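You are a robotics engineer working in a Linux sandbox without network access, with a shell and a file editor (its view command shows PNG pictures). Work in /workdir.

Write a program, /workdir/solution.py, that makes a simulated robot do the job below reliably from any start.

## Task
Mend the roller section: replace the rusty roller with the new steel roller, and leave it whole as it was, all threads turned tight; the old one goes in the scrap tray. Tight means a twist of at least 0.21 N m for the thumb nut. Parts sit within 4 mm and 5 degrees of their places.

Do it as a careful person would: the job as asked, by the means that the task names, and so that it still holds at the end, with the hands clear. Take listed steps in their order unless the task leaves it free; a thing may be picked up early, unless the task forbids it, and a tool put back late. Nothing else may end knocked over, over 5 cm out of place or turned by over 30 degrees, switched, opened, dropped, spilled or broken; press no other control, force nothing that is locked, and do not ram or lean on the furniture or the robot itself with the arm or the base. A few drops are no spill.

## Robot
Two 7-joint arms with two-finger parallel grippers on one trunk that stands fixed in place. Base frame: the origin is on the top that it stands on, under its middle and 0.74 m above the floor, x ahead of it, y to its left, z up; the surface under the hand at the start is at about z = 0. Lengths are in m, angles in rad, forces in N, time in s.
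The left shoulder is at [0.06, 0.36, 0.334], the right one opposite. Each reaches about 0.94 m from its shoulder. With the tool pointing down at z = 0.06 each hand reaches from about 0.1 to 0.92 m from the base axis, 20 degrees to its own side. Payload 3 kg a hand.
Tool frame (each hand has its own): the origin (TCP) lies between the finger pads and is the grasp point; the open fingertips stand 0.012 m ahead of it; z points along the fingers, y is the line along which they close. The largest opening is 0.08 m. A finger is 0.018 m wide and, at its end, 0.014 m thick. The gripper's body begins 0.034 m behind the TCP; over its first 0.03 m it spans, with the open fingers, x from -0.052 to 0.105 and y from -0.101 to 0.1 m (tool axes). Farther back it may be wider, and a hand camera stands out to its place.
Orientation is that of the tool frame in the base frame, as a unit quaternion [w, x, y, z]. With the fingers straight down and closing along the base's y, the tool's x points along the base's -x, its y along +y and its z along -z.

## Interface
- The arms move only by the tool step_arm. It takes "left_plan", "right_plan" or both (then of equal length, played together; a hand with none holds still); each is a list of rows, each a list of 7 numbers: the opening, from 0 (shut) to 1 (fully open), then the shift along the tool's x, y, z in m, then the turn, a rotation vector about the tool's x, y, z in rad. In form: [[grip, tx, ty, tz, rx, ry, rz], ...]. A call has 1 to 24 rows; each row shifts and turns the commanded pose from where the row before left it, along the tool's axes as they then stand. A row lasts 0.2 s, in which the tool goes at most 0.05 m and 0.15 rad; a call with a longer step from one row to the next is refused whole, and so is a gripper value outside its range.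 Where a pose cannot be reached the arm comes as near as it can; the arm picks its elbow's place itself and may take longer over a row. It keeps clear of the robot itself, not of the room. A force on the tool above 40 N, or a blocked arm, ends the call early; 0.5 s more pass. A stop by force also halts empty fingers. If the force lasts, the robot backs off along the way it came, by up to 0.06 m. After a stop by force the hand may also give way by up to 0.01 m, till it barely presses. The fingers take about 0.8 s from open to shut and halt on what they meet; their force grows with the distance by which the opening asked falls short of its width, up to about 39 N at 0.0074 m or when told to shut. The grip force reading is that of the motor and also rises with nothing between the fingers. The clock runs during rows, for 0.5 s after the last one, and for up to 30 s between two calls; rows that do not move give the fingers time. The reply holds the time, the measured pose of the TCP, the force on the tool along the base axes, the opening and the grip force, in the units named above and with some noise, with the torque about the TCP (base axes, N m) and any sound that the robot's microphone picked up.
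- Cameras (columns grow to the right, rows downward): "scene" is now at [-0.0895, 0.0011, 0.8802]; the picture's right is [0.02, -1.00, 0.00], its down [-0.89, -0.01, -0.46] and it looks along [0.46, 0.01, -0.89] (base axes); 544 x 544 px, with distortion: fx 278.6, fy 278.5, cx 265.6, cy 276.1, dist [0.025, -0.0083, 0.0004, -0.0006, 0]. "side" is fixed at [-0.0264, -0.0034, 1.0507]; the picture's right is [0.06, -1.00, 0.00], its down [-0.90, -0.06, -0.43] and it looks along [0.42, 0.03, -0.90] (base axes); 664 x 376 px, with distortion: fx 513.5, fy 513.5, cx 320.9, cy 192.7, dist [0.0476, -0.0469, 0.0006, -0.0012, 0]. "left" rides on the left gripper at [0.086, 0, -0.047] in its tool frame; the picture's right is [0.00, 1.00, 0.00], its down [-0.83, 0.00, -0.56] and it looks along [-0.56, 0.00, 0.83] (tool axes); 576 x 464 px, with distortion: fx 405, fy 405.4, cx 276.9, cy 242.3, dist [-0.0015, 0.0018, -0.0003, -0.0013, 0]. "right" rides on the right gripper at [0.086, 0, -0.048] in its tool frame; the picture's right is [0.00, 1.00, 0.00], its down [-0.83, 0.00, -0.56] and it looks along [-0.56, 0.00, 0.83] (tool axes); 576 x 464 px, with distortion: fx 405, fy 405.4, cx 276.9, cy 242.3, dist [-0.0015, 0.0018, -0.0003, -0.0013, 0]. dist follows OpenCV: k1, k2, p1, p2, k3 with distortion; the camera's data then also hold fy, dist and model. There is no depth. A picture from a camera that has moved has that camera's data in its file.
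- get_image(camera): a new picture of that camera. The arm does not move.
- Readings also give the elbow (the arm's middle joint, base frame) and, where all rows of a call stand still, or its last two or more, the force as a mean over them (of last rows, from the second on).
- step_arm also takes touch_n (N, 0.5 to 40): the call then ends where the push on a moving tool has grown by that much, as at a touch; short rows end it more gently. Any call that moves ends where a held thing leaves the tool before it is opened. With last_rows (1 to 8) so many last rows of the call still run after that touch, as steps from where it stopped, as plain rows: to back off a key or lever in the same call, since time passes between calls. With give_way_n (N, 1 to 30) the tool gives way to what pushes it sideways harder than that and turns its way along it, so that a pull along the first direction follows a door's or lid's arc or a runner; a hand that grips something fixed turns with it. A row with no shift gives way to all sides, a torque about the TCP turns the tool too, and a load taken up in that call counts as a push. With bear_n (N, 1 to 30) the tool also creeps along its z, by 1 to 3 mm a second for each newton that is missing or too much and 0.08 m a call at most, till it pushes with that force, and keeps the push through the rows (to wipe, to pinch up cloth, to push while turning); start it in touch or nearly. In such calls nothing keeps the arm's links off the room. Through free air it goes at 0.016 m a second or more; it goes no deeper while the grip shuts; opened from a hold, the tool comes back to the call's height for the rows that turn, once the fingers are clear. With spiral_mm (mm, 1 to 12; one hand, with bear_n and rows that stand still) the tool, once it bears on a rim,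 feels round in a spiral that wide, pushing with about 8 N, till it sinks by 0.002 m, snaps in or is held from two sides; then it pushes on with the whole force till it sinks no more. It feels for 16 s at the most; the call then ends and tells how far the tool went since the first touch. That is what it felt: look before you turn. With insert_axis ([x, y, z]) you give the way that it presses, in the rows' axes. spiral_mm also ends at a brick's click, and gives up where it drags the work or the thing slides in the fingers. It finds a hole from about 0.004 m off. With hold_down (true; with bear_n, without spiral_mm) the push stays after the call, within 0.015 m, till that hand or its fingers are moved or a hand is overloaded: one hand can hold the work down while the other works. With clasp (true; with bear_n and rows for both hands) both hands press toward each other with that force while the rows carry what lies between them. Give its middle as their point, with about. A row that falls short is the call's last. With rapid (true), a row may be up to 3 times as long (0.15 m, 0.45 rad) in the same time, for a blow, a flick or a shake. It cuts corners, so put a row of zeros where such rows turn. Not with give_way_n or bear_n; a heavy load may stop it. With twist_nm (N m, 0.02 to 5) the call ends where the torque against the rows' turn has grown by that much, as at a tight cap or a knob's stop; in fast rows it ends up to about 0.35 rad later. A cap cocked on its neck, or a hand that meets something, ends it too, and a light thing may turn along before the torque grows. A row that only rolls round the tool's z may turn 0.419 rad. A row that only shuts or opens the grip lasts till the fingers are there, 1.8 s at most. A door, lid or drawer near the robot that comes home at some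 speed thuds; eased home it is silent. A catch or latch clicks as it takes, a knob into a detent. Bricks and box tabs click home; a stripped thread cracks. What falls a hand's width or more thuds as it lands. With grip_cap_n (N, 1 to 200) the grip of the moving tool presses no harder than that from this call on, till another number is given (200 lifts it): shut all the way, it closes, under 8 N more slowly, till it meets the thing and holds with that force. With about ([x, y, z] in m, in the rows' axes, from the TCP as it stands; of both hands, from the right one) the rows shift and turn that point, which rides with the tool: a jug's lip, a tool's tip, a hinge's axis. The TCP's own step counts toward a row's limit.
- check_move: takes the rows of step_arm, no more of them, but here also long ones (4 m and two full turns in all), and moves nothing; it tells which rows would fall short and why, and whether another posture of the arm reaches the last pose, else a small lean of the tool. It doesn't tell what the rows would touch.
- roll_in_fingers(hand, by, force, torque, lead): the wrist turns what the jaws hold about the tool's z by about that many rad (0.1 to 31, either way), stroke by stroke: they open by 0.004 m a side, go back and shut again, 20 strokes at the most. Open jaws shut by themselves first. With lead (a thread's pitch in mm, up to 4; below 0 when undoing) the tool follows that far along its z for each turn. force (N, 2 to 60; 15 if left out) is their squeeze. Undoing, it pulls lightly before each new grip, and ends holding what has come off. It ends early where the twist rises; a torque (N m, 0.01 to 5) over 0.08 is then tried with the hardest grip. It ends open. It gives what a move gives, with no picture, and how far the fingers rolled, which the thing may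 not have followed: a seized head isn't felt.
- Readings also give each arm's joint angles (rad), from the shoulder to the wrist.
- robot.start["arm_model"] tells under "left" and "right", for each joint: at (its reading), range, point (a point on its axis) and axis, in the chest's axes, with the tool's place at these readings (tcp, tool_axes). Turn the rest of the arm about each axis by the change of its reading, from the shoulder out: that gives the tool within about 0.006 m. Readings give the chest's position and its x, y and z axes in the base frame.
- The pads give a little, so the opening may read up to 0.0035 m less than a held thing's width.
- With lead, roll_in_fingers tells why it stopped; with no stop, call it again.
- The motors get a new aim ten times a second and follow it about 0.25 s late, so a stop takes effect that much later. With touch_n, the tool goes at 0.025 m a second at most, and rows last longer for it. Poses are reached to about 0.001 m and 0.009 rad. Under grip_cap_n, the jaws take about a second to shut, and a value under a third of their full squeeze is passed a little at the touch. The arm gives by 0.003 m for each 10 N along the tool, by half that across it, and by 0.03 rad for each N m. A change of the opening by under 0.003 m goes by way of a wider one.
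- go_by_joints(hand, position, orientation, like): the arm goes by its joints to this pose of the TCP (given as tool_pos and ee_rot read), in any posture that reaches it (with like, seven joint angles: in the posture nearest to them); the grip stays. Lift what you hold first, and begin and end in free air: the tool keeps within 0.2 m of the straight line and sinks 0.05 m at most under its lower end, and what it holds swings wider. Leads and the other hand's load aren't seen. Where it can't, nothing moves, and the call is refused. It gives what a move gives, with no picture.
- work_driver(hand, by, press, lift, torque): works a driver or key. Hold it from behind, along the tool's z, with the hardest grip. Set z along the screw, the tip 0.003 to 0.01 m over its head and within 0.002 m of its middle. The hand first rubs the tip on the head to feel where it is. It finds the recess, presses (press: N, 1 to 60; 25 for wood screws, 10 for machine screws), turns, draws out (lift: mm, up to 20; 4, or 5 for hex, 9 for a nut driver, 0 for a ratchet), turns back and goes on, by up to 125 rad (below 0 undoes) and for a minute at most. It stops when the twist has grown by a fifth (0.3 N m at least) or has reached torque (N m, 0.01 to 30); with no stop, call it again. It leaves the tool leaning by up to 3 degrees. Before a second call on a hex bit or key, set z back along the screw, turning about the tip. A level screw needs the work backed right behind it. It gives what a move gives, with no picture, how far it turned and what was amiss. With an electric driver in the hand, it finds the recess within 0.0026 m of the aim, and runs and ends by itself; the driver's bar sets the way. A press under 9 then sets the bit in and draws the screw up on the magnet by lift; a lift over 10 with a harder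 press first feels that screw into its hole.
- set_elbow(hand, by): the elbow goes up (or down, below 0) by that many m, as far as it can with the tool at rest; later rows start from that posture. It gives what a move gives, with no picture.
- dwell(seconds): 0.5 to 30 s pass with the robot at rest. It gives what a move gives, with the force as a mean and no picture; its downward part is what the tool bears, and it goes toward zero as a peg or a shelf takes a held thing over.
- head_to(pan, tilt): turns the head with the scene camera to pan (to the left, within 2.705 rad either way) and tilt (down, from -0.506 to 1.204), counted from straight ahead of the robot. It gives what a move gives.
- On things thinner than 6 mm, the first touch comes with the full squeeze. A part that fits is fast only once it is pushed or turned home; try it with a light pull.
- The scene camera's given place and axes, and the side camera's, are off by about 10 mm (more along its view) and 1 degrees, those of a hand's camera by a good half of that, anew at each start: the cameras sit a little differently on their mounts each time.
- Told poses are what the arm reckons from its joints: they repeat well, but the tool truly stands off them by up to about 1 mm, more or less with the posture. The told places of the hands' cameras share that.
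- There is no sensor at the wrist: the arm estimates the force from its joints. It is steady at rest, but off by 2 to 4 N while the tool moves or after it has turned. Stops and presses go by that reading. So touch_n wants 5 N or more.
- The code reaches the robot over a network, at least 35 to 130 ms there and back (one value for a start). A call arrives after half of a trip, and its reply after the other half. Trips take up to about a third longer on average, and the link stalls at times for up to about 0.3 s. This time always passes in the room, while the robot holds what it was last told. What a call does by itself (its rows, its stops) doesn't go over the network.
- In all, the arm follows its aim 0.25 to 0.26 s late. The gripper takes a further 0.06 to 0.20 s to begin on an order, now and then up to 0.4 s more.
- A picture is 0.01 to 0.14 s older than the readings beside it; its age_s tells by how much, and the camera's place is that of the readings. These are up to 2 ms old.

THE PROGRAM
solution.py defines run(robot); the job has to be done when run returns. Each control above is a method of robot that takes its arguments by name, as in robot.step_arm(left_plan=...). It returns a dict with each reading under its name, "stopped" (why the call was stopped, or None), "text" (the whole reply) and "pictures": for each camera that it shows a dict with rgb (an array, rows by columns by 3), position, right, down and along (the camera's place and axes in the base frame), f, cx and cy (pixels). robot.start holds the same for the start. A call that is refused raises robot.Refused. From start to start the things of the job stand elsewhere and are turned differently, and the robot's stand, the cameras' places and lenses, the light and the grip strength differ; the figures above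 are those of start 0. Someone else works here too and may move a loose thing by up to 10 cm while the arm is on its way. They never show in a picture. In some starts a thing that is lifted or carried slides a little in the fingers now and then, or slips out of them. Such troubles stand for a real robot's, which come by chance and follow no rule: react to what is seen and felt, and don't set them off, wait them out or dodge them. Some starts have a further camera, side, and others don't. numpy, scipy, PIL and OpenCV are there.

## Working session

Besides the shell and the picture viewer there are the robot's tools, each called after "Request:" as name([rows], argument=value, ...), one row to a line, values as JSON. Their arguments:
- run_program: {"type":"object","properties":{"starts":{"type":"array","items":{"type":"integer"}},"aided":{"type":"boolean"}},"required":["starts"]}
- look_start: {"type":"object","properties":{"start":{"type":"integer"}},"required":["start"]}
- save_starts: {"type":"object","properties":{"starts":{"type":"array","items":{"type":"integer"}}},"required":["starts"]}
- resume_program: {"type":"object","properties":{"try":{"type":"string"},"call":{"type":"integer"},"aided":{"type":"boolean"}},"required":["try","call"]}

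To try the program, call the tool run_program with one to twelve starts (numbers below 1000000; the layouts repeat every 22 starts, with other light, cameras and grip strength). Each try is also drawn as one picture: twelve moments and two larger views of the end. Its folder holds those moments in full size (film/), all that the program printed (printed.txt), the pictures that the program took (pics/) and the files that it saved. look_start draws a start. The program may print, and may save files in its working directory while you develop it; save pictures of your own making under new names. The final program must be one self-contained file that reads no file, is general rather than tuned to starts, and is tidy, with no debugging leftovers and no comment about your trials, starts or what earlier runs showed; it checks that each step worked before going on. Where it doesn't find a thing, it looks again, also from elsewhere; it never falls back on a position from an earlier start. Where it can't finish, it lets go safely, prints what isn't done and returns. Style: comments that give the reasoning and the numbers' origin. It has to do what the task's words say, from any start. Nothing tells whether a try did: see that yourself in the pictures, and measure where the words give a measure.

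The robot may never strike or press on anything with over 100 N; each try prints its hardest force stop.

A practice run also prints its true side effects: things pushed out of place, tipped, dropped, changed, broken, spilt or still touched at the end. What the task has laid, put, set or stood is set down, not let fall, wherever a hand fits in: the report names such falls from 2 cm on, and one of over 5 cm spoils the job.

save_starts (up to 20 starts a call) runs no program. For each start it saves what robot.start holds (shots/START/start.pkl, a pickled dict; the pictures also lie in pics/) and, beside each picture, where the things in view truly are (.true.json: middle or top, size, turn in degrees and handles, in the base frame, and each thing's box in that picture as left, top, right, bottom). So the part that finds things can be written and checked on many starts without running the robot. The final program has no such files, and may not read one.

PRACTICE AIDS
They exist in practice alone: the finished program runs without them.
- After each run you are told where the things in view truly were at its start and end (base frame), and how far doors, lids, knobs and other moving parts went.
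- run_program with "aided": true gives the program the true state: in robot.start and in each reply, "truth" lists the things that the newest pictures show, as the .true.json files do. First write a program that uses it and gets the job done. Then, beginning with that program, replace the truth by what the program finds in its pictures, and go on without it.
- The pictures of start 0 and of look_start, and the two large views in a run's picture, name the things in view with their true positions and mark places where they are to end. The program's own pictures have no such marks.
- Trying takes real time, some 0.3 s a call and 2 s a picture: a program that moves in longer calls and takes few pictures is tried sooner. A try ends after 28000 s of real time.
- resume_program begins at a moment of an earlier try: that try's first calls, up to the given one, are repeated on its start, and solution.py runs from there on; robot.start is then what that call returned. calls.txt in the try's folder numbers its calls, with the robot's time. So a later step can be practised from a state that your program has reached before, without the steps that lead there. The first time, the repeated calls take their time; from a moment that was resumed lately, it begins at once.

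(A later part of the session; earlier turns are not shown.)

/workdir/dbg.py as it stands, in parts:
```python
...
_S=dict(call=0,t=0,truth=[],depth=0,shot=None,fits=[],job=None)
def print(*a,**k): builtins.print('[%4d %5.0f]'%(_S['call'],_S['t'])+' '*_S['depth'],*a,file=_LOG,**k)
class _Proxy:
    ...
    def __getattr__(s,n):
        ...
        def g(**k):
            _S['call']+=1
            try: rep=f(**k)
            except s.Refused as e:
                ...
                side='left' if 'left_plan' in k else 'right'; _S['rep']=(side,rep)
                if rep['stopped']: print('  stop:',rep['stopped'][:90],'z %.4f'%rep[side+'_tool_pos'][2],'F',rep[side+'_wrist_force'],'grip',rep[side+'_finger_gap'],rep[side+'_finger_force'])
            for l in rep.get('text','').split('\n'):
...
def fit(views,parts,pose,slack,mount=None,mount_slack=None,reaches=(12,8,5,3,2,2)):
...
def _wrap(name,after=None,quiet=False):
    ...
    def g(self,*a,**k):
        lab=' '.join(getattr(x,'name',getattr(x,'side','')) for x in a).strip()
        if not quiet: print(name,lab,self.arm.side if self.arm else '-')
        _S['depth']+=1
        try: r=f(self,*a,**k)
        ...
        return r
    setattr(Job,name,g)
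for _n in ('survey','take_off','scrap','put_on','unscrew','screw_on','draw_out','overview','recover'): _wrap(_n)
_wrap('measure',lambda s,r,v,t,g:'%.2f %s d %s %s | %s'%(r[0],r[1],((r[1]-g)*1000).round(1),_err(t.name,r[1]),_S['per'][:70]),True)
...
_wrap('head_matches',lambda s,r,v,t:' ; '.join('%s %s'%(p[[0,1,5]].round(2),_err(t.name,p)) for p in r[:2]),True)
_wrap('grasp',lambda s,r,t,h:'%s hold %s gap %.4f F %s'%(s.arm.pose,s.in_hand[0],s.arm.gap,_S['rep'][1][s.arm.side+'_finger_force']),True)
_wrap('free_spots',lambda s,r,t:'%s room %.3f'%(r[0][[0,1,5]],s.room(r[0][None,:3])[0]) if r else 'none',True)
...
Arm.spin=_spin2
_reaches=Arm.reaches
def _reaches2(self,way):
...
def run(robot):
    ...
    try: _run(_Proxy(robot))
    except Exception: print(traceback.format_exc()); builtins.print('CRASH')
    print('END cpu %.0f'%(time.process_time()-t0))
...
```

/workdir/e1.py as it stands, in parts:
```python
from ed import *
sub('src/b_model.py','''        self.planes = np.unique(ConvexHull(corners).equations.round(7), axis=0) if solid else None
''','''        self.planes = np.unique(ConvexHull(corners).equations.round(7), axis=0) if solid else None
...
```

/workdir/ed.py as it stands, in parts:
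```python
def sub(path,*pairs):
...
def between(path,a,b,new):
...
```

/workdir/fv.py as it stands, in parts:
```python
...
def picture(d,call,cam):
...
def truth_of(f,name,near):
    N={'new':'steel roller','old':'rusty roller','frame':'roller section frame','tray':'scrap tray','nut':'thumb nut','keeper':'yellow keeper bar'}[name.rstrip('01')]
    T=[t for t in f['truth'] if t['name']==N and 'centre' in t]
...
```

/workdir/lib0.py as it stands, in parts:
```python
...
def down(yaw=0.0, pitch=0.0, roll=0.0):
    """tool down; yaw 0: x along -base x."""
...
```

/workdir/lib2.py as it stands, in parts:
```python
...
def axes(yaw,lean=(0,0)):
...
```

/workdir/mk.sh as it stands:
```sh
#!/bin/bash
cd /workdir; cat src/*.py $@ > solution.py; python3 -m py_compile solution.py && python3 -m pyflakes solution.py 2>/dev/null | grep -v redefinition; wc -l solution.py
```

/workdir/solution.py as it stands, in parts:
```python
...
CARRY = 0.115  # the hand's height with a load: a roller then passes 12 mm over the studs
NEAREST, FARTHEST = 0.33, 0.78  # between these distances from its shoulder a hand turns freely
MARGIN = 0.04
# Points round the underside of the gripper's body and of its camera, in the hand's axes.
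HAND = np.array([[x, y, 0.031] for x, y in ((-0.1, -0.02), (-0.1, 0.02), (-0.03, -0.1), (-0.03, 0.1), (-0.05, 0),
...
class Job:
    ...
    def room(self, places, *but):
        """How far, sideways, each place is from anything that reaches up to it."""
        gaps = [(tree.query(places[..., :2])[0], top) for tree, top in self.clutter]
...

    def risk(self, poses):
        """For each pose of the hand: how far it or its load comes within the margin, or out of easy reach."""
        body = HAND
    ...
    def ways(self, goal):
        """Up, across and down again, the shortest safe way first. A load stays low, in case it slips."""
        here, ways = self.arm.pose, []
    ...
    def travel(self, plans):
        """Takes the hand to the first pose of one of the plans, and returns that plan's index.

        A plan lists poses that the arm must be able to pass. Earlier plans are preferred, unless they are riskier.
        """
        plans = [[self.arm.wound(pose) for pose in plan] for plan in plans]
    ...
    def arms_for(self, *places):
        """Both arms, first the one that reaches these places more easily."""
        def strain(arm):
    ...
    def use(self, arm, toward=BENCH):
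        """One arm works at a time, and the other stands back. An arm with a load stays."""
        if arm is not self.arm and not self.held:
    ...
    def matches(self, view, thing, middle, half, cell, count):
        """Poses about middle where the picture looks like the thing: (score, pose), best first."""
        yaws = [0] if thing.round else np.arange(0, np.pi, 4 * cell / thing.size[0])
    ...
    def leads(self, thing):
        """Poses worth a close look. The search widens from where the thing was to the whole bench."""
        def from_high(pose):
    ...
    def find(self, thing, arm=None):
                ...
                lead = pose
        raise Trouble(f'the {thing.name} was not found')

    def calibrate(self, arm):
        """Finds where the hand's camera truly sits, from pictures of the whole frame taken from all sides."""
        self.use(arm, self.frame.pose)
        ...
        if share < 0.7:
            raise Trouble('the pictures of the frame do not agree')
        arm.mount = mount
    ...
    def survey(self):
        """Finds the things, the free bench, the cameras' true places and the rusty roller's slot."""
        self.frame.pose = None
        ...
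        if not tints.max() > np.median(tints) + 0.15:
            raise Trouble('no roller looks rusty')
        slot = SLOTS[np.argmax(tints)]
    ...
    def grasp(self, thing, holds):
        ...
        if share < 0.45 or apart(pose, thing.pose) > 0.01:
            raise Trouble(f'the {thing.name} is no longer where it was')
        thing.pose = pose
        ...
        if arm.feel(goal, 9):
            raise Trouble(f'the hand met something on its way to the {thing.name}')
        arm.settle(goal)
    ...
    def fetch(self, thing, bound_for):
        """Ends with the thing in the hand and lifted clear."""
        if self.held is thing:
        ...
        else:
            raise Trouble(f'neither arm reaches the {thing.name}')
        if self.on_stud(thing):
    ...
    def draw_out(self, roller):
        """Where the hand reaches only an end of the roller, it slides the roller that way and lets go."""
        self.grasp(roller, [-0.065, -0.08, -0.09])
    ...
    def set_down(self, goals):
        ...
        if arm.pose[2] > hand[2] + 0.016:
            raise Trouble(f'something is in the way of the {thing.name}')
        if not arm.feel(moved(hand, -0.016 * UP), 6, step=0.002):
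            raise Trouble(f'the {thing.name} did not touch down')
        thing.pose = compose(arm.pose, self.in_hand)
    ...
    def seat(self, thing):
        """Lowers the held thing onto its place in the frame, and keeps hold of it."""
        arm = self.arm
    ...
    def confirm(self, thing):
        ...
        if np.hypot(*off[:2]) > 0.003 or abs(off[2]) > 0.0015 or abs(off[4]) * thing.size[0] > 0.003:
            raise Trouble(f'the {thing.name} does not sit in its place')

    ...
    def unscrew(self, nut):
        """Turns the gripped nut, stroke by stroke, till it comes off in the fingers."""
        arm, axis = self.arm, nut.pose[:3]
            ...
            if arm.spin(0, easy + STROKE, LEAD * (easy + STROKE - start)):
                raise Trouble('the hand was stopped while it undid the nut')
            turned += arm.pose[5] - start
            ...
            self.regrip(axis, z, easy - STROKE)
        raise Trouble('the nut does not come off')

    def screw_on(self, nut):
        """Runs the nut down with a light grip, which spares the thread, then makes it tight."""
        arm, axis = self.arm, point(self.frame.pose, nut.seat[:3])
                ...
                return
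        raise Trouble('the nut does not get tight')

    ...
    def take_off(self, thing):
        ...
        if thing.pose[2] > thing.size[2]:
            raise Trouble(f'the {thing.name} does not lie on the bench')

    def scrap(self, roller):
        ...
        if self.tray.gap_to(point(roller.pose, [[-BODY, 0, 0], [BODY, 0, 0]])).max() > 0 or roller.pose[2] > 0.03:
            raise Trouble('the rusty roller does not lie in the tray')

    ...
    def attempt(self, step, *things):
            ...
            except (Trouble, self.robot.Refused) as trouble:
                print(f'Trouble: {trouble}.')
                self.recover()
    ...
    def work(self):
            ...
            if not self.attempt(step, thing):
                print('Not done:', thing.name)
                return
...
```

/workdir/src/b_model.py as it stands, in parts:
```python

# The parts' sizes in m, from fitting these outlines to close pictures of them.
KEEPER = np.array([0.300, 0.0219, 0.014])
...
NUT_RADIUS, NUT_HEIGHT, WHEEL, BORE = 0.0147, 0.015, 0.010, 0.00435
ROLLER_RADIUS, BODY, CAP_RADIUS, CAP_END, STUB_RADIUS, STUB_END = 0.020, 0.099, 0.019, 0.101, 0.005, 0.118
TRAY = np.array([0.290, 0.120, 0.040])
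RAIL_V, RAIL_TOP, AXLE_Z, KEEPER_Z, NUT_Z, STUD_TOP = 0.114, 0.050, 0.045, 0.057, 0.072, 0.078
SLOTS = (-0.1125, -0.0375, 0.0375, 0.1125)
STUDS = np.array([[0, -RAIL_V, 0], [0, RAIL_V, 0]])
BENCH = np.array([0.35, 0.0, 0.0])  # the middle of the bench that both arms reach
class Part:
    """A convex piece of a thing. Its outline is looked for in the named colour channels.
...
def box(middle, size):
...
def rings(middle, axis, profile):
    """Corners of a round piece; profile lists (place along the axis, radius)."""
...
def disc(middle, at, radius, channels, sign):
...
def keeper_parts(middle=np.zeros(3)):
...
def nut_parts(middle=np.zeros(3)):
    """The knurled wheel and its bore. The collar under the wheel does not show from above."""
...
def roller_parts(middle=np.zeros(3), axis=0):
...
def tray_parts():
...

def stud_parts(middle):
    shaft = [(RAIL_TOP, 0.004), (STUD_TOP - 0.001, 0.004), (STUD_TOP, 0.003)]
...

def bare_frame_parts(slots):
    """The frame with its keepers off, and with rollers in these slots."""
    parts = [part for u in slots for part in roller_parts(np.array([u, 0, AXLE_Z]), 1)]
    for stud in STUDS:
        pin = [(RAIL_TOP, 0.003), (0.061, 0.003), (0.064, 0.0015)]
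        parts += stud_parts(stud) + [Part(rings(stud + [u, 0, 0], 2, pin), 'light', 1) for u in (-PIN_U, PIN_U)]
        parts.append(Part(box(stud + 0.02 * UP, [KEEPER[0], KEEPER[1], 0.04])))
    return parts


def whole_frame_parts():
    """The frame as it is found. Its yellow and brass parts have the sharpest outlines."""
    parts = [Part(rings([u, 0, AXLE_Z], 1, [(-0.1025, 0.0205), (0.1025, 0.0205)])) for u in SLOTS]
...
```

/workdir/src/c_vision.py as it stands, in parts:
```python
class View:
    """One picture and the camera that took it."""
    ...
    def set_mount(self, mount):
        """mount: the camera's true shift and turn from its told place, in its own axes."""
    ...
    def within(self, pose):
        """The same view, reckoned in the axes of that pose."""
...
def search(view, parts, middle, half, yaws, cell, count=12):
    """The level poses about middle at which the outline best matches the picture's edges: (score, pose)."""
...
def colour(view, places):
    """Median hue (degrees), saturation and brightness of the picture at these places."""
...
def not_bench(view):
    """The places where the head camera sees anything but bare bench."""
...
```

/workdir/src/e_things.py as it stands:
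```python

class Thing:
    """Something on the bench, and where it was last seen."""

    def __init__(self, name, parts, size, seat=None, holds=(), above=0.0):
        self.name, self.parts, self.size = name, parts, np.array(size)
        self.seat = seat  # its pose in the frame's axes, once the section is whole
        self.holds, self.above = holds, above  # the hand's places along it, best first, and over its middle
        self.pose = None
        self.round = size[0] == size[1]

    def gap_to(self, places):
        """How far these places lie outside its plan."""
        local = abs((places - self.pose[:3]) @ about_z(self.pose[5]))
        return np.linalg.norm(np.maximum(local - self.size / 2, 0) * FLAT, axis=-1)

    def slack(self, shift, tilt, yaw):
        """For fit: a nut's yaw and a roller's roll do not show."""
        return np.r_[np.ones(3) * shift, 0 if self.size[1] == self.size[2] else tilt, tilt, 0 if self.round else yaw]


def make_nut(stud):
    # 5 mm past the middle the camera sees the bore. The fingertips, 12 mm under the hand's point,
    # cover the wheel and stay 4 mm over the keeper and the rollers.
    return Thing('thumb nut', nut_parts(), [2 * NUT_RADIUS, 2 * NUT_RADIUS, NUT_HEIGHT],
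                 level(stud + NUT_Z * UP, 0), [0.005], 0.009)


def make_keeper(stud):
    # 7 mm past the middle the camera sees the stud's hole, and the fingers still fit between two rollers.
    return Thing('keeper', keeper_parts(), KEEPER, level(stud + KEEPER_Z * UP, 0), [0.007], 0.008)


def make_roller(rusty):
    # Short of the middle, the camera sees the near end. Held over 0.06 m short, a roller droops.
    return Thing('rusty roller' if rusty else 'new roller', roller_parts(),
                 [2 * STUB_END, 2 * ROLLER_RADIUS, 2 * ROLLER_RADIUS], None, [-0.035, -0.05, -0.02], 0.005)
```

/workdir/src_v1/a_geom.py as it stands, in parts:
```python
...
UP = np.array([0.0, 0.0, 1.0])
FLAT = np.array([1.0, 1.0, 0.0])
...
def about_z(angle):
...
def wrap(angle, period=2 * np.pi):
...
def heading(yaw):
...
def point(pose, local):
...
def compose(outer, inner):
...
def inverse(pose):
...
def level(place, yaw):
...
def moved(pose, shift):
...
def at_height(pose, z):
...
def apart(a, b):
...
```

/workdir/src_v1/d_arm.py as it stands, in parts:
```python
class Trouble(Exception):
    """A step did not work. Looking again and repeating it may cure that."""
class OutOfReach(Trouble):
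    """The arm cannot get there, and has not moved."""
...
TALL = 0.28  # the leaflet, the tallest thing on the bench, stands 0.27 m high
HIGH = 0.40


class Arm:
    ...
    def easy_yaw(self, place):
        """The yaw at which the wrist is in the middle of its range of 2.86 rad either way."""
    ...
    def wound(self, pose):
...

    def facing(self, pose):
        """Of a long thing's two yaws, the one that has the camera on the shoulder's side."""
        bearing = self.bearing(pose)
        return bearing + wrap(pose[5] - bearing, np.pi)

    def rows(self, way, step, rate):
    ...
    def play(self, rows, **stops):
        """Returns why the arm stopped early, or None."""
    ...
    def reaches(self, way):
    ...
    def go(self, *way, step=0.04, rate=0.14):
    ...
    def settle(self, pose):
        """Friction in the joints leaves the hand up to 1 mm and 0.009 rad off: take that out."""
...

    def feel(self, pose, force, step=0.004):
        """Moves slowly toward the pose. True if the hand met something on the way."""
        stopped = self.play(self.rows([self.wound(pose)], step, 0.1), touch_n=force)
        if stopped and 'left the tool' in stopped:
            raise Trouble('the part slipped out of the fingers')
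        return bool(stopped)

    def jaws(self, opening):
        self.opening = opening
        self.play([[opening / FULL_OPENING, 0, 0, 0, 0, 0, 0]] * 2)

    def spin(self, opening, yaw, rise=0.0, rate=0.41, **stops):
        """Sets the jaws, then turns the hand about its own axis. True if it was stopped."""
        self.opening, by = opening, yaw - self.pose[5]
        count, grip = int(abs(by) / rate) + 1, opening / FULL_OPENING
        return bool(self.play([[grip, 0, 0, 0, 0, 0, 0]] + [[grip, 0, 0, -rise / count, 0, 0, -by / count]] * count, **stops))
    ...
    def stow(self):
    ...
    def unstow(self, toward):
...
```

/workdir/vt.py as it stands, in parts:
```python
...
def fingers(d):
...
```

```bash
cd /workdir; python3 - <<'E'
from ed import *
between('src/b_model.py','def stud_parts','def whole_frame_parts','''def bare_frame_parts(slots):
    """The frame with its keepers off, and with rollers in these slots."""
    parts = [part for u in slots for part in roller_parts(np.array([u, 0, AXLE_Z]), 1)]
    for stud in STUDS:
        # A stud's foot mirrors the dark rail, and a rail's inner edges lie in shadow: both are left out.
        shaft = Part(rings(stud, 2, [(0.064, 0.004), (STUD_TOP - 0.001, 0.004), (STUD_TOP, 0.003)]), 'light yellow')
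        shadow = Part(box(stud * (1 - RAIL[1] / 2 / RAIL_V) + RAIL[2] / 2 * UP, [RAIL[0], 0.003, RAIL[2] + 0.003]))
        parts += [shaft, disc(stud, STUD_TOP, 0.003, 'light', 0), Part(box(stud + RAIL[2] / 2 * UP, RAIL), 'light red'), shadow]
    return parts


''')
sub('src/b_model.py',"RAIL_V, RAIL_TOP, AXLE_Z, KEEPER_Z, NUT_Z, STUD_TOP = 0.114, 0.050, 0.045,","RAIL = np.array([0.300, 0.022, 0.050])\nRAIL_V, AXLE_Z, KEEPER_Z, NUT_Z, STUD_TOP = 0.114, 0.045,")
between('src/d_arm.py','    def feel(','    def jaws','''    def feel(self, pose, force, step=0.004):
        """Moves slowly toward the pose. True if the hand met something on the way.

        The force is only estimated from the joints, so a stop counts once it repeats at the same place.
        """
        last = np.full(3, np.inf)
        while stopped := self.play(self.rows([self.wound(pose)], step, 0.1), touch_n=force):
            if 'left the tool' in stopped:
                raise Trouble('the part slipped out of the fingers')
            if np.linalg.norm(self.pose[:3] - last) < 0.0015:
                return True
            last = self.pose[:3]
        return False

''')
between('src/e_things.py','class Thing',None,'''class Thing:
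    """Something on the bench, and where it was last seen."""

    def __init__(self, name, parts, size, seat=None, holds=(), above=0.0, peek=(0, 0)):
        self.name, self.parts, self.size = name, parts, np.array(size)
        self.seat = seat  # its pose in the frame's axes, once the section is whole
        self.holds, self.above = holds, above  # the hand's places along it, best first, and over its middle
        self.peek = peek  # how far back and inward of its goal the camera sees past it, when it is held
        self.pose = None
        self.round = size[0] == size[1]

    def gap_to(self, places):
        """How far these places lie outside its plan."""
        local = abs((places - self.pose[:3]) @ about_z(self.pose[5]))
        return np.linalg.norm(np.maximum(local - self.size / 2, 0) * FLAT, axis=-1)

    def top(self):
        return self.pose[2] + self.size[2] / 2

    def spine(self, share=1.0):
        """Points along its length, in its own axes."""
        return np.linspace(-0.5, 0.5, 9)[:, None] * self.size * [share, 0, 0]

    def slack(self, shift, tilt, yaw):
        """For fit: a nut's yaw and a roller's roll do not show."""
        return np.r_[np.ones(3) * shift, 0 if self.size[1] == self.size[2] else tilt, tilt, 0 if self.round else yaw]


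def make_nut(stud):
    # 5 mm past the middle the camera sees the bore. The fingertips, 12 mm under the hand's point,
    # cover the wheel and stay 4 mm over the keeper and the rollers.
    return Thing('thumb nut', nut_parts(), [2 * NUT_RADIUS, 2 * NUT_RADIUS, NUT_HEIGHT],
                 level(stud + NUT_Z * UP, 0), [0.005], 0.009)


def make_keeper(stud):
    # 7 mm past the middle the camera sees the stud's hole, and the fingers still fit between two rollers.
    return Thing('keeper', keeper_parts(), KEEPER, level(stud + KEEPER_Z * UP, 0), [0.007], 0.008, (0, 0.04))


def make_roller(name):
    # 35 mm or more short of the middle, the camera sees the near end. Held over 60 mm short, a roller droops.
    return Thing(name, roller_parts(), [2 * STUB_END, 2 * ROLLER_RADIUS, 2 * ROLLER_RADIUS],
                 None, [-0.035, -0.05], 0.005, (0.045, 0))
''')
E
cat > src/f_job.py <<'E'


CARRY = 0.115  # the hand's height with a load: a roller then passes 12 mm over the studs
ALOFT = TALL + 0.04  # from here on the fingertips pass over everything
NEAREST, FARTHEST = 0.33, 0.78  # between these distances from its shoulder a hand turns freely
MARGIN = 0.04
# Points round the underside of the gripper's body and of its camera, in the hand's axes.
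HAND = np.array([[x, y, 0.031] for x, y in ((-0.1, -0.02), (-0.1, 0.02), (-0.03, -0.1), (-0.03, 0.1), (-0.05, 0),
                                            (0.03, -0.1), (0.03, 0.1), (0.04, -0.04), (0.04, 0.04))])
DETOURS = [np.zeros(3)] + [r * heading(a) for r in (0.06, 0.12, 0.2) for a in np.arange(8) * np.pi / 4]
ALL_ROUND = np.array([0, 1, -1, 2, -2, 3, -3, 4]) * np.pi / 4
WIDE = (30, 20, 12, 8, 5, 3, 2.5, 2)
GOOD = 0.65
LEAD = 0.00125 / (2 * np.pi)  # the thread's rise for each radian
STROKE = 2.4
TRIES = 6


class Job:
    def __init__(self, robot):
        self.robot = robot
        self.arms = [Arm(robot, side) for side in ('left', 'right')]
        self.arm = self.held = self.in_hand = None
        self.frame = Thing('frame', whole_frame_parts(), [RAIL[0], 2 * RAIL_V + RAIL[1], 2 * STUD_TOP])
        self.tray = Thing('scrap tray', tray_parts(), TRAY)
        self.old, self.new = make_roller('rusty roller'), make_roller('new roller')
        self.nuts, self.keepers = [make_nut(stud) for stud in STUDS], [make_keeper(stud) for stud in STUDS]
        self.things = [self.frame, self.tray, self.old, self.new, *self.nuts, *self.keepers]
        self.idle = []  # the slots of the rollers that stay
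        self.clutter = []  # (places of unknown things, their assumed height)

    # ---- Getting about

    def known(self, *but):
        return [thing for thing in self.things if thing.pose is not None and thing not in (self.held, *but)]

    def room(self, places):
        """How far, sideways, each place is from anything that reaches up to it."""
        gaps = [(tree.query(places[..., :2])[0], top) for tree, top in self.clutter]
        gaps += [(thing.gap_to(places), thing.top()) for thing in self.known()]
        return np.min([np.where(places[..., 2] < top, gap, 1) for gap, top in gaps], axis=0)

    def hand_room(self, poses):
        body = np.vstack([HAND, point(self.in_hand, self.held.spine())]) if self.held else HAND
        return self.room(np.array([point(pose, body) for pose in poses])).min(axis=1)

    def between_rails(self, places):
        """A nut that slipped here would fall in under the rollers, where no finger reaches."""
        return (abs(point(inverse(self.frame.pose), places)[..., :2]) < [RAIL[0] / 2, BODY]).all(axis=-1)

    def risk(self, poses):
        """For each pose of the hand: how far it or its load comes within the margin, or out of easy reach."""
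        risk = np.maximum(MARGIN - self.hand_room(poses), 0) + [0.2 * self.arm.strain(pose) for pose in poses]
        return risk + 0.02 * (self.held in self.nuts) * self.between_rails(np.array(poses)[:, :3])

    def ways(self, goal):
        """Up, across and down again, the shortest safe way first. A load stays low, in case it slips."""
        here, ways = self.arm.pose, []
        low = np.clip(max(here[2], goal[2]), CARRY, ALOFT)
        for z in (low,) if self.held else (low, ALOFT):
            start, end = at_height(here, z), at_height(goal, z)
            for shift in DETOURS:
                via = moved((start + end) / 2, shift)
                risk = self.risk(np.vstack([np.linspace(start, via, 7), np.linspace(via, end, 7)])).mean()
                ways.append((40 * risk + apart(start, via) + apart(via, end) + 2 * z, [start, via, end, goal]))
        return [way for _, way in sorted(ways, key=lambda way: way[0])]

    def travel(self, plans):
        """Takes the hand to the first pose of one of the plans, and returns that plan's index.

        A plan lists poses that the arm must be able to pass. Earlier plans are preferred, unless they are riskier.
        """
        arm = self.arm
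        plans = [[arm.wound(pose) for pose in plan] for plan in plans]
        for k in np.argsort([0.001 * k + self.risk(plan).max() for k, plan in enumerate(plans)]):
            for way in self.ways(plans[k][0])[:7:3]:
                if not arm.reaches(way + plans[k][1:]):
                    continue
                if self.hand_room(np.linspace(way[:-1], way[1:], 7).reshape(-1, 6)).min() > 0.005:
                    arm.go(*way)
                elif any(arm.feel(pose, 10, step=0.005) for pose in way):
                    raise Trouble('the hand met something on its way')
                return k
        raise OutOfReach(f'the {arm.side} arm does not reach there')

    def arms_for(self, *places):
        """Both arms, first the one that reaches these places more easily."""
        return sorted(self.arms, key=lambda arm: max(map(arm.strain, places)) + 0.01 * (arm is not self.arm))

    def use(self, arm, toward=BENCH):
        """One arm works at a time, and the other stands back. An arm with a load stays."""
        if arm is not self.arm and not self.held:
            if self.arm:
                self.arm.stow()
            self.arm = arm
            if arm:
                arm.unstow(toward)

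    # ---- Finding things

    def look(self, at):
        view = self.arm.look()
        if self.held:
            view.hidden_by.append((self.held.parts, compose(view.hand, self.in_hand)))
        view.hidden_by += [(thing.parts, thing.pose) for thing in self.known(at, self.tray)]
        return view

    def overview(self):
        self.use(None)
        self.robot.head_to(pan=0, tilt=1.1)
        return View(self.robot.get_image(camera='scene')['pictures']['scene'], np.zeros(6))

    def look_down(self, thing, pose, z):
        """A picture with the pose in its middle, from that height, or from aloft if there is no room."""
        # Seen from its side, both ends of a roller are in the picture.
        first = self.arm.bearing(pose) if thing.round else self.arm.facing(pose, np.pi / 2 * (thing in (self.old, self.new)))
        plans = []
        for height in sorted({max(z, CARRY), ALOFT}):
            # The camera sits 0.086 m behind and 0.047 m over the hand's point, and looks ahead by 6 in 10.
            ahead = 0.6 * (height - pose[2] + 0.047) - 0.086
            plans += [[level(pose[:3] * FLAT - ahead * heading(yaw) + height * UP, yaw)] for yaw in first + ALL_ROUND]
        self.travel(plans)
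        return self.look(thing)

    def mistaken(self, thing, pose):
        """True if the thing would be sunk in the bench there, or if another of its shape lies there."""
        others = [other.pose for other in self.known(thing) if (other.size == thing.size).all()]
        if thing in (self.old, self.new):
            others += [point(self.frame.pose, [u, 0, 0]) for u in self.idle]
        return pose[2] < self.on_bench(thing, pose)[2] - 0.005 or any(apart(pose, other) < 0.02 for other in others)

    def matches(self, view, thing, middle, half, cell, count):
        """Poses about middle where the picture looks like the thing: (score, pose), best first."""
        yaws = [0] if thing.round else np.arange(0, np.pi, 4 * cell / thing.size[0])
        found = search(view, thing.parts, middle, half, yaws, cell, 10 * count)
        return [(score, pose) for score, pose in found if not self.mistaken(thing, pose)][:count]

    def measure(self, view, thing, guess):
        """How well the thing's outline fits near the guess, and its pose there."""
        tilt = 0.002 if thing in (self.frame, self.tray) else 0.03
        pose, _, share = fit([view], thing.parts, guess, thing.slack([0.01, 0.01, tilt / 3], tilt, 0.03), reaches=WIDE)
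        return (0.0 if self.mistaken(thing, pose) else share), pose

    def on_bench(self, thing, place):
        return place[:3] * FLAT + (thing is not self.frame) * thing.size[2] / 2 * UP

    def head_matches(self, view, thing):
        found = self.matches(view, thing, self.on_bench(thing, BENCH), 0.6, 0.003 if thing.size[1] < 0.1 else 0.004, 40)
        if thing is self.new:
            # Steel shows little from afar, so it must also be grey and have bare bench round it.
            odd = cKDTree(not_bench(view)[:, :2])
            ring = rings(np.zeros(3), 2, [(0, 1)]) * [0.17, 0.08, 0]
            found = [(score * (odd.query(point(pose, ring)[:, :2])[0] > 0.006).mean(), pose) for score, pose in found
                     if colour(view, point(pose, thing.spine(0.7)))[1] < 0.3 and self.frame.gap_to(pose[:3]) > 0.02]
        return [pose for _, pose in sorted(found, key=lambda match: -match[0])]

    def leads(self, thing):
        """Poses worth a close look. The search widens from where the thing was to the whole bench."""
        def from_aloft(pose):
            self.use(self.arms_for(pose)[0], pose)
            with contextlib.suppress(OutOfReach):
                view = self.look_down(thing, pose, ALOFT)
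                found = self.matches(view, thing, self.on_bench(thing, pose), 0.2, 0.003, 3)
                yield from (pose for score, pose in found if score > 0.25)

        if thing.pose is not None:
            yield thing.pose
            yield from from_aloft(thing.pose)
        yield from self.head_matches(self.overview(), thing)[:3]
        for y, x in itertools.product((0.5, 0.25, 0, -0.25, -0.5), (0.22, 0.48)):
            yield from from_aloft(level([x, y, 0], 0))

    def find(self, thing, arm=None):
        for lead in self.leads(thing):
            self.use(arm or self.arms_for(lead)[0], lead)
            for _ in range(2):
                try:
                    view = self.look_down(thing, lead, lead[2] + 0.06 + 0.4 * thing.size[0])
                except OutOfReach:
                    break
                share, pose = self.measure(view, thing, lead)
                if share < 0.8:
                    guesses = [pose for _, pose in self.matches(view, thing, lead[:3], 0.12, 0.002, 3)]
                    share, pose = max([(share, pose)] + [self.measure(view, thing, guess) for guess in guesses],
                                      key=lambda match: match[0])
                if share > GOOD and apart(pose, lead) < 0.04:
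                    return self.place(thing, pose)
                if share < 0.5:
                    break
                lead = pose
        raise Trouble(f'the {thing.name} was not found')

    def place(self, thing, pose):
        """Notes where the thing is. What lies in the frame or the tray has moved with it."""
        if thing in (self.frame, self.tray) and thing.pose is not None:
            pose = np.r_[pose[:5], thing.pose[5] + wrap(pose[5] - thing.pose[5], np.pi)]
            for other in self.known(self.frame, self.tray):
                if thing.gap_to(other.pose[:3]) == 0:
                    other.pose = compose(pose, compose(inverse(thing.pose), other.pose))
        thing.pose = pose

    def calibrate(self, arm):
        """Finds where the hand's camera truly sits, from pictures of the whole frame taken from all sides."""
        self.use(arm, self.frame.pose)
        frame = self.frame.pose
        frame[5] = wrap(frame[5], np.pi)
        views, far_side = [], -arm.sign * RAIL_V
        for u, v, z, yaw in ((-0.02, 0, ALOFT, 0), (0, 0.8, 0.19, -1.57), (0, 0.8, 0.17, -3.14), (0, 0.5, 0.2, 0.7),
                             (0, 1, 0.13, 0), (0, 1, CARRY, 0)):
            self.travel([[compose(frame, level([u, v * far_side, z], arm.sign * yaw + other))] for other in (0, 0.5, -0.5)])
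            views.append(arm.look())
            if len(views) == 1:
                frame = self.matches(views[0], self.frame, frame[:3], 0.14, 0.003, 1)[0][1]
                frame[5] = wrap(frame[5], np.pi)
            # The slack is what the robot's data give for its cameras, and for a level bench at z = 0.
            frame, mount, share = fit(views, self.frame.parts, frame * [1, 1, 0, 0, 0, 1], [0.01, 0.01, 0.001, 0.002, 0.002, 0.03],
                                      np.zeros(6), [0.006] * 3 + [0.012] * 3, WIDE)
            self.frame.pose = frame
        if share < GOOD:
            raise Trouble('the pictures of the frame do not agree')
        arm.mount = mount
        for view in views:
            view.set_mount(mount)
        return views

    def map_clutter(self, view, *found):
        """What the head camera sees within 4 cm of a found thing is that thing, its shadow or its cradle.

        Anything else may be as tall as the leaflet.
        """
        places = not_bench(view)
        low = np.min([thing.gap_to(places + (view.eye - places) * z / view.eye[2])
                      for thing in found for z in (0, thing.top())], axis=0) < 0.04
        self.clutter = [(cKDTree(places[low, :2]), 0.02), (cKDTree(places[~low, :2]), ALOFT + 0.02)]

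    def survey(self):
        """Finds the things, the free bench, the cameras' true places and the rusty roller's slot."""
        view = self.overview()
        for thing in (self.frame, self.tray, self.new):
            thing.pose = next(iter(self.head_matches(view, thing)), level(self.on_bench(thing, BENCH), 0))
        self.map_clutter(view, self.frame)
        for arm in self.arms_for(self.frame.pose):
            views = self.calibrate(arm)
        # Rust has a saturation of about 0.5, steel under 0.25.
        spines = [point(self.frame.pose, [[u, v, AXLE_Z + 0.01] for v in np.linspace(-0.08, 0.08, 17)]) for u in SLOTS]
        tints = np.nanmedian([[colour(view, spine)[1] for spine in spines] for view in views], axis=0)
        if not tints.max() > np.median(tints) + 0.15:
            raise Trouble('no roller looks rusty')
        slot = SLOTS[np.argmax(tints)]
        self.idle = [u for u in SLOTS if u != slot]
        # Nothing is taken apart before the new roller and the tray are known to be there.
        for thing in sorted((self.tray, self.new), key=lambda thing: self.arms_for(thing.pose)[0] is not self.arm):
            self.find(thing)
        self.map_clutter(view, self.frame, self.tray, self.new)
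        self.old.seat = self.new.seat = level([slot, 0, AXLE_Z], np.pi / 2)
        for thing in (self.old, *self.keepers, *self.nuts):
            thing.pose = compose(self.frame.pose, thing.seat)
        self.frame.parts = bare_frame_parts(self.idle)

    # ---- Taking and setting down

    def on_stud(self, thing):
        return thing in self.nuts and thing.pose[2] > NUT_Z - 0.005 and any(
            apart(thing.pose, point(self.frame.pose, stud)) < 0.01 for stud in STUDS)

    def gripping(self, thing):
        # The pads give, so the gap reads up to 3.5 mm under the width.
        return -0.004 < self.arm.gap - thing.size[1] < 0.002

    def check_grip(self, thing):
        if not self.gripping(thing):
            raise Trouble(f'the {thing.name} is not in the fingers')

    def grasp(self, thing, holds, goals=()):
        """Closes the hand on the thing, at a place along it from which the arm can take it to one of the goals."""
        arm = self.arm
        yaws = arm.bearing(thing.pose) + ALL_ROUND if thing.round else arm.facing(thing.pose) + np.array([0, np.pi])
        choices = list(itertools.product(holds, yaws))

        def grip(hold, yaw):
            along = hold * heading(yaw - thing.pose[5])
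            return level(point(thing.pose, along) + thing.above * UP, yaw)

        def plan(hold, yaw):
            hand = grip(hold, yaw)
            ends = sorted((compose(goal, level([hold, 0, thing.above], 0)) for goal in goals), key=arm.strain)[:1]
            return [moved(hand, 0.035 * UP), hand] + [at_height(pose, CARRY) for end in ends for pose in (hand, end)] + ends

        arm.opening = thing.size[1] + 0.014
        hold, yaw = choices[self.travel([plan(*choice) for choice in choices])]
        # A last look: the thing may have been moved while the arm was on its way.
        share, pose = self.measure(self.look(thing), thing, thing.pose)
        if share < GOOD or apart(pose, thing.pose) > 0.01:
            raise Trouble(f'the {thing.name} is no longer where it was')
        thing.pose = pose
        goal = grip(hold, yaw if thing.round else yaw + wrap(pose[5] - yaw, np.pi))
        arm.settle(moved(goal, 0.025 * UP))
        if arm.feel(goal, 9):
            raise Trouble(f'the hand met something on its way to the {thing.name}')
        arm.settle(goal)
        arm.jaws(0)
        self.check_grip(thing)
        self.in_hand = np.array([-hold, 0, -thing.above, 0, pose[4] * np.cos(pose[5] - yaw), 0])

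    def fetch(self, thing, goals=()):
        """Ends with the thing in the hand and lifted clear."""
        if self.held is thing:
            return
        for arm in self.arms_for(thing.pose, *goals):
            self.find(thing, arm)
            with contextlib.suppress(OutOfReach):
                self.grasp(thing, [0] if self.on_stud(thing) else thing.holds, goals)
                break
            if thing is self.new:
                with contextlib.suppress(OutOfReach):
                    self.draw_out(thing)
                    self.find(thing, arm)
                    self.grasp(thing, thing.holds, goals)
                    break
        else:
            raise Trouble(f'neither arm reaches the {thing.name}')
        if self.on_stud(thing):
            self.unscrew(thing)
        # 15 N is four times a roller's weight.
        if arm.feel(moved(arm.pose, 0.02 * UP), 15, step=0.005):
            raise Trouble(f'the {thing.name} is stuck')
        self.held = thing
        arm.go(at_height(arm.pose, CARRY), step=0.01)
        self.check_grip(thing)

    def draw_out(self, roller):
        """Where the hand reaches only an end of the roller, it slides the roller that way and lets go."""
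        self.grasp(roller, [-0.065, -0.08, -0.09])
        shift = (0.04 - self.in_hand[0]) * heading(self.arm.pose[5])
        self.arm.go(moved(self.arm.pose, shift + 0.001 * UP), step=0.004)
        roller.pose = moved(roller.pose, shift)
        self.let_go(roller)

    def check_hold(self):
        """Measures how the thing sits in the fingers, for it may have slid. False if that does not show."""
        thing, view = self.held, self.arm.look()
        view = view.within(view.hand)
        slack = thing.slack([0.005, 0.0005, 0.002], 0.03, 0.003) * [1, 1, 1, 0.1, 1, 1]
        best = 0
        for shift in (0, 0.005, -0.005, 0.012, -0.012):
            pose, _, share = fit([view], thing.parts, moved(self.in_hand, [shift, 0, 0]), slack, reaches=WIDE)
            if share > best:
                best, in_hand = share, pose
            if share > 0.85:
                break
        if best > GOOD:
            self.in_hand = in_hand
        return best > GOOD

    def hand_for(self, pose):
        return compose(pose, inverse(self.in_hand))

    def arrive(self, holder, seats):
        """Brings the load to one of these poses in the frame or the tray, but not yet down. Returns the hand's goal.

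        Just short of it, one picture tells how the load sits and another whether the holder has been moved.
        """
        back, inward = self.held.peek

        def plan(seat):
            hand = self.hand_for(compose(holder.pose, seat))
            aside = inward / RAIL_V * (holder.pose[:3] - hand[:3]) - back * heading(hand[5])
            return [at_height(moved(hand, aside), CARRY + 0.01), at_height(hand, CARRY), hand]

        for found_anew in (False, True):
            seat = seats[self.travel([plan(seat) for seat in seats])]
            self.check_grip(self.held)
            if not self.check_hold():
                raise Trouble(f'the {self.held.name} sits badly in the fingers')
            share, pose = self.measure(self.look(holder), holder, holder.pose)
            if share > GOOD:
                self.place(holder, pose)
            if share > GOOD or found_anew:
                break
            self.find(holder)
        self.arm.go(plan(seat)[1])
        return plan(seat)[2]

    def let_go(self, thing):
        self.held = None
        self.arm.jaws(thing.size[1] + 0.014)
        self.arm.go(moved(self.arm.pose, 0.03 * UP), step=0.01)

    def set_down(self, hand):
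        """Lowers the load till it stands, with the hand at about that pose, and lets go."""
        thing, arm = self.held, self.arm
        arm.feel(moved(hand, 0.012 * UP), 9, step=0.005)
        if arm.pose[2] > hand[2] + 0.016:
            raise Trouble(f'something is in the way of the {thing.name}')
        if not arm.feel(moved(hand, -0.012 * UP), 6, step=0.002) and arm.pose[2] > hand[2] + 0.003:
            raise Trouble(f'the {thing.name} did not touch down')
        thing.pose = compose(arm.pose, self.in_hand)
        self.let_go(thing)

    def free_spots(self, thing):
        """Poses on the bench near the hand, with room for the thing and for the hand."""
        arm = self.arm
        x, y = np.mgrid[0.1:0.7:0.015, -0.7:0.7:0.015].reshape(2, -1)
        places = np.c_[x, y, 0 * x + thing.size[2] / 2]
        span = np.hypot(x - arm.shoulder[0], y - arm.shoulder[1])
        places = places[(span > NEAREST - 0.05) & (span < FARTHEST) & (self.room(places) > 0.025)]
        across = self.between_rails(np.linspace(arm.pose[:3], places, 20)).mean(axis=0)
        distance = np.linalg.norm((places - arm.pose[:3]) * FLAT, axis=1) + across * (2 if thing.round else 0.5)
        spots = []
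        for yaw in arm.pose[5] + np.arange(-8, 8) * np.pi / 8:
            spot = level(np.zeros(3), yaw)
            room = self.room(places[:, None] + point(spot, thing.spine())).min(axis=1)
            hand_room = self.room(places[:, None] + point(self.hand_for(spot), HAND)).min(axis=1)
            cost = (distance + 0.02 * abs(yaw - arm.pose[5])
                    + 15 * (np.maximum(0.055 - room, 0) + np.maximum(MARGIN - hand_room, 0)))
            spots += [(cost[k], level(places[k], yaw)) for k in np.argsort(cost)[:7:6]]
        return [spot for _, spot in sorted(spots, key=lambda spot: spot[0])][:12]

    def park(self):
        hands = [self.hand_for(spot) for spot in self.free_spots(self.held)]
        self.set_down(hands[self.travel([[at_height(hand, CARRY), hand] for hand in hands])])

    def seats(self, thing):
        """The thing's poses in the frame that look alike, first the handiest for the working arm."""
        seats = [compose(thing.seat, level(np.zeros(3), angle)) for angle in (ALL_ROUND if thing.round else (0, np.pi))]
        # A nut is set on with the wrist wound back, ready for a long first stroke.
        best = self.arm.easy_yaw(self.frame.pose) + 1.5 if thing.round else self.arm.bearing(self.frame.pose)
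        return sorted(seats, key=lambda seat: abs(wrap(self.frame.pose[5] + seat[5] - best)))

    def seat(self, thing):
        """Lowers the held thing onto its place in the frame, and keeps hold of it."""
        arm, hand = self.arm, self.arrive(self.frame, self.seats(thing))
        # So far over its place, a keeper or a nut meets the stud's end, and a roller's body would meet a rail.
        rim = RAIL[2] + ROLLER_RADIUS - AXLE_Z if thing is self.new else STUD_TOP + thing.size[2] / 2 - thing.seat[2]
        arm.settle(moved(hand, (rim + 0.003) * UP))
        if not arm.feel(moved(hand, -0.012 * UP), 6, step=0.002):
            raise Trouble(f'the {thing.name} did not touch down')
        if arm.pose[2] > hand[2] + rim - 0.002:
            raise Trouble(f'the {thing.name} does not go in')
        thing.pose = compose(arm.pose, self.in_hand)

    def confirm(self, thing):
        """Looks whether the thing sits in its place. The task allows 4 mm, and a picture is good to 1 mm."""
        self.find(thing, self.arm)
        off = compose(inverse(compose(self.frame.pose, thing.seat)), thing.pose)
        if np.hypot(*off[:2]) > 0.003 or off[2] + abs(off[4]) * thing.size[0] / 4 > 0.003:
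            raise Trouble(f'the {thing.name} does not sit in its place')

    # ---- The threads

    def regrip(self, axis, z, yaw):
        self.arm.spin(0.042, yaw)
        self.arm.go(level(axis * FLAT + z * UP, yaw))

    def unscrew(self, nut):
        """Turns the gripped nut, stroke by stroke, till it comes off in the fingers."""
        arm, axis = self.arm, nut.pose[:3]
        easy, first, turned = arm.easy_yaw(axis), nut.pose[2] + nut.above, 0
        for _ in range(13):
            start = arm.pose[5]
            if arm.spin(0, easy + STROKE, LEAD * (easy + STROKE - start)):
                raise Trouble('the hand was stopped while it undid the nut')
            self.check_grip(nut)
            turned += arm.pose[5] - start
            # The stud holds 6.1 turns of thread. A nut that is off rests on its end.
            z = min(first + LEAD * turned, STUD_TOP + 0.002 + nut.above)
            if turned > 6.4 * 2 * np.pi and not arm.feel(moved(arm.pose, 0.008 * UP), 7, step=0.002):
                return
            self.regrip(axis, z, easy - STROKE)
        raise Trouble('the nut does not come off')

    def screw_on(self, nut):
        """Runs the nut down with a light grip, which spares the thread, then makes it tight."""
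        arm, axis = self.arm, point(self.frame.pose, nut.seat[:3])
        easy, lowest = arm.easy_yaw(axis), self.frame.pose[2] + NUT_Z + nut.above - 0.0005
        # The first stroke, about the nut's own axis, starts the thread before the fingers let go.
        z, first = nut.pose[2] - 0.0005, nut.pose[5]
        turns = np.linspace(0, easy - STROKE - arm.pose[5], 32)
        way = [arm.wound(self.hand_for(level(axis * FLAT + (z + LEAD * a) * UP, first + a))) for a in turns]
        arm.play(arm.rows(way, 0.01, 0.14), twist_nm=0.3)
        z += LEAD * turns[-1] + nut.above
        self.regrip(axis, z, arm.pose[5])
        self.regrip(axis, z, easy + STROKE)
        for _ in range(13):
            sink = min(LEAD * (arm.pose[5] - easy + STROKE), z - lowest)
            if arm.spin(0, easy - STROKE, -sink, twist_nm=0.18, grip_cap_n=22) and z < lowest + 0.003:
                break
            self.check_grip(nut)
            z -= sink
            self.regrip(axis, z, easy + STROKE)
        # 0.21 N m is asked for. A tight nut stops the next try at once: the wrist gives by only 0.15 rad.
        for twist in (0.3, 0.26, 0.26, 0.26):
            self.regrip(axis, lowest, easy + 1.3)
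            arm.spin(0.042, easy + 1.0, rate=0.1)
            stopped = arm.spin(0, easy - 0.5, rate=0.04, twist_nm=twist, grip_cap_n=200)
            if stopped and twist < 0.3 and arm.pose[5] > easy + 0.7:
                return
        raise Trouble('the nut does not get tight')

    # ---- The job

    def take_off(self, thing):
        self.fetch(thing)
        if thing in self.keepers:
            self.check_hold()
        self.park()
        self.find(thing, self.arm)
        if thing.pose[2] > thing.size[2]:
            raise Trouble(f'the {thing.name} does not lie on the bench')

    def scrap(self, roller):
        # The tray's floor is 4 mm thick, and it is 25 mm longer than the roller at each end.
        spots = [level([along, 0, 0.004], yaw) for along in (0, -0.015, 0.015) for yaw in (0, np.pi)]
        self.fetch(roller, [compose(self.tray.pose, spot) for spot in spots])
        self.set_down(self.arrive(self.tray, spots))
        self.find(roller, self.arm)
        if self.tray.gap_to(point(roller.pose, roller.spine())).max() > 0 or roller.pose[2] > 0.03:
            raise Trouble('the rusty roller does not lie in the tray')

    def put_on(self, thing):
        self.fetch(thing, [compose(self.frame.pose, seat) for seat in self.seats(thing)])
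        self.seat(thing)
        if thing in self.nuts:
            self.held = None
            self.screw_on(thing)
            thing.pose = compose(self.frame.pose, thing.seat)
        self.let_go(thing)
        self.confirm(thing)

    def recover(self, unload):
        """After trouble: notes a lost load and lifts the hand clear. A load set down gets a fresh grip next time."""
        arm = self.arm
        if arm is None:
            return
        if self.held and not self.gripping(self.held):
            self.held.pose = level(self.on_bench(self.held, compose(arm.pose, self.in_hand)), arm.pose[5])
            self.held = None
        if not self.held:
            arm.jaws(min(arm.gap + 0.012, 0.054))
        arm.go(at_height(arm.pose, max(arm.pose[2], CARRY)), step=0.01)
        if self.held and unload:
            self.park()

    def attempt(self, step, *things):
        for count in range(TRIES + 1):
            try:
                if count:
                    self.recover(unload=count % 2 == 0)
                if count < TRIES:
                    step(*things)
                    return True
            except (Trouble, self.robot.Refused) as trouble:
                print(f'Trouble: {trouble}.')
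        return False

    def rails(self):
        """Each rail's nut and keeper, first those that the working arm serves."""
        return sorted(zip(self.nuts, self.keepers),
                      key=lambda pair: self.arms_for(point(self.frame.pose, pair[0].seat[:3]))[0] is not self.arm)

    def steps(self):
        yield from ((self.take_off, thing) for pair in self.rails() for thing in pair)
        yield from ((self.scrap, self.old), (self.put_on, self.new))
        yield from ((self.put_on, thing) for pair in self.rails() for thing in pair[::-1])

    def work(self):
        for arm in self.arms:
            arm.stow()
        if not self.attempt(self.survey):
            print('Not done: the whole job. Nothing has been taken apart.')
        else:
            steps = self.steps()
            for step, thing in steps:
                if not self.attempt(step, thing):
                    print('Not done:', ', '.join(f'{step.__name__.replace("_", " ")} the {thing.name}'
                                                 for step, thing in [(step, thing), *steps]))
        self.use(None)


def run(robot):
    Job(robot).work()
E
python3 - <<'E'
import os; os.chdir('/workdir')
from ed import *
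sub('src/d_arm.py','''    def facing(self, pose):
        """Of a long thing's two yaws, the one that has the camera on the shoulder's side."""
        bearing = self.bearing(pose)
        return bearing + wrap(pose[5] - bearing, np.pi)
''','''    def facing(self, pose, askew=0.0):
        """Of the two yaws along a long thing, or askew to it, the one that has the camera on the shoulder's side."""
        bearing = self.bearing(pose)
        return bearing + wrap(pose[5] + askew - bearing, np.pi)

    def strain(self, place):
        """How far the place lies out of easy reach."""
        span = apart(place, self.shoulder)
        return abs(span - np.clip(span, NEAREST, FARTHEST))
''',"HIGH = 0.40\n","HIGH = 0.40\nNEAREST, FARTHEST = 0.33, 0.78  # between these distances from its shoulder a hand turns freely\n")
sub('src/f_job.py',"NEAREST, FARTHEST = 0.33, 0.78  # between these distances from its shoulder a hand turns freely\n","")
sub('dbg.py',"def print(*a,**k): builtins.print('[%4d %5.0f]'%(_S['call'],_S['t'])+' '*_S['depth'],*a,file=_LOG,**k)",
"""class _Abort(BaseException): pass
_LIMIT=dict(troubles=5,t=2000)
def print(*a,**k):
    builtins.print('[%4d %5.0f]'%(_S['call'],_S['t'])+' '*_S['depth'],*a,file=_LOG,**k)
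    if str(a[0]).startswith('Trouble'): _S['n']=_S.get('n',0)+1""",
"            _S['call']+=1\n","            if _S.get('n',0)>=_LIMIT['troubles'] or _S['t']>_LIMIT['t'] or _S['t']-_S.get('t0',0)>500: raise _Abort()\n            _S['call']+=1\n",
"        if not quiet: print(name,lab,self.arm.side if self.arm else '-')","        if not quiet: print(name,lab,self.arm.side if self.arm else '-')\n        if name in('survey','take_off','scrap','put_on'): _S['t0']=_S['t']",
"    except Exception: print(traceback","    except _Abort: print('Not done: ABORT')\n    except Exception: print(traceback",
"lambda s,r,t,h:'%s hold","lambda s,r,t,*h:'%s hold",
"'overview','recover')","'overview','recover','park')",
"print('  stop:',rep['stopped'][:90],","print('  stop:',rep['stopped'].split(':',1)[-1][:38],",
"_reaches=Arm.reaches","""_go=Arm.feel
def _feel2(self,pose,force,step=0.004):
    if force==10: print('  wary leg',self.side,pose.round(2))
    return _go(self,pose,force,step)
Arm.feel=_feel2
_reaches=Arm.reaches""")
E
python3 --version; ./mk.sh dbg.py; cat t6.py | head -40
```

```text
Python 3.13.15
1320 solution.py
from vt import *
import glob
from lay import layout
def err(p,t,dy=0): return np.r_[(p[:2]-t['centre'][:2])*1000,np.degrees(wrap(p[5]-np.radians(t['yaw']+dy),np.pi))].round(0)
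fp=whole_frame_parts(); rp=roller_parts(); tp=tray_parts()
def clutter(view):
    above=view.from_above(np.array([0.3,0,0.0]),0.8,0.005)
    light=np.log(cv2.GaussianBlur(above.channels['light'],(0,0),0.7)+10)
    slope=np.hypot(cv2.Sobel(light,cv2.CV_32F,1,0),cv2.Sobel(light,cv2.CV_32F,0,1))/8
    tint=np.dstack([above.channels[k]/(above.channels['light']+10) for k in ('yellow','red')])
    near=(np.hypot(above.places[...,0]-0.3,above.places[...,1])<0.45)
    m=(slope>0.035)|(np.linalg.norm(tint-np.median(tint[near],axis=0),axis=2)>0.1)|(abs(light-np.median(light[near]))>0.35)|~above.shown
    return above.places[m]
for f in sorted(glob.glob('runs/01[01]_*/data.pkl')):
    s=int(f.split('start')[1].split('/')[0]); D=pickle.load(open(f,'rb')); fr,tr,nw,T=layout(s)
    v=View(D[0]['pic'],np.zeros(6)); t0=time.time()
    F=search(v,fp,np.array([0.35,0,0.0]),0.45,np.radians(np.arange(0,180,3)),0.004); t1=time.time()
    print(f,'frame',[('%.2f'%a,err(p,fr,90)) for a,p in F[:3]],'%.1fs'%(t1-t0))
    tree=cKDTree(clutter(v)[:,:2])
    t0=time.time();F=search(v,rp,np.array([0.35,0,0.024]),0.6,np.radians(np.arange(0,180,3)),0.003,60)
    out=[]
    a=np.linspace(0,2*np.pi,24,endpoint=False); ring=np.c_[0.17*np.cos(a),0.08*np.sin(a),0*a]
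    for a,p in F:
        free=(tree.query(point(p,ring)[:,:2])[0]>0.006).mean()
        col=colour(v,point(p,np.linspace(-.08,.08,9)[:,None]*[1,0,0]))
        out.append((round(float(a*free*(col[1]<0.3)),2),'%.2f %.2f'%(a,free),err(p,nw),p[:2].round(2),col[1:].round(2)))
    out.sort(key=lambda o:-o[0])
    print('   roller %.1fs'%(time.time()-t0),*out[:3],sep='\n      ')
```

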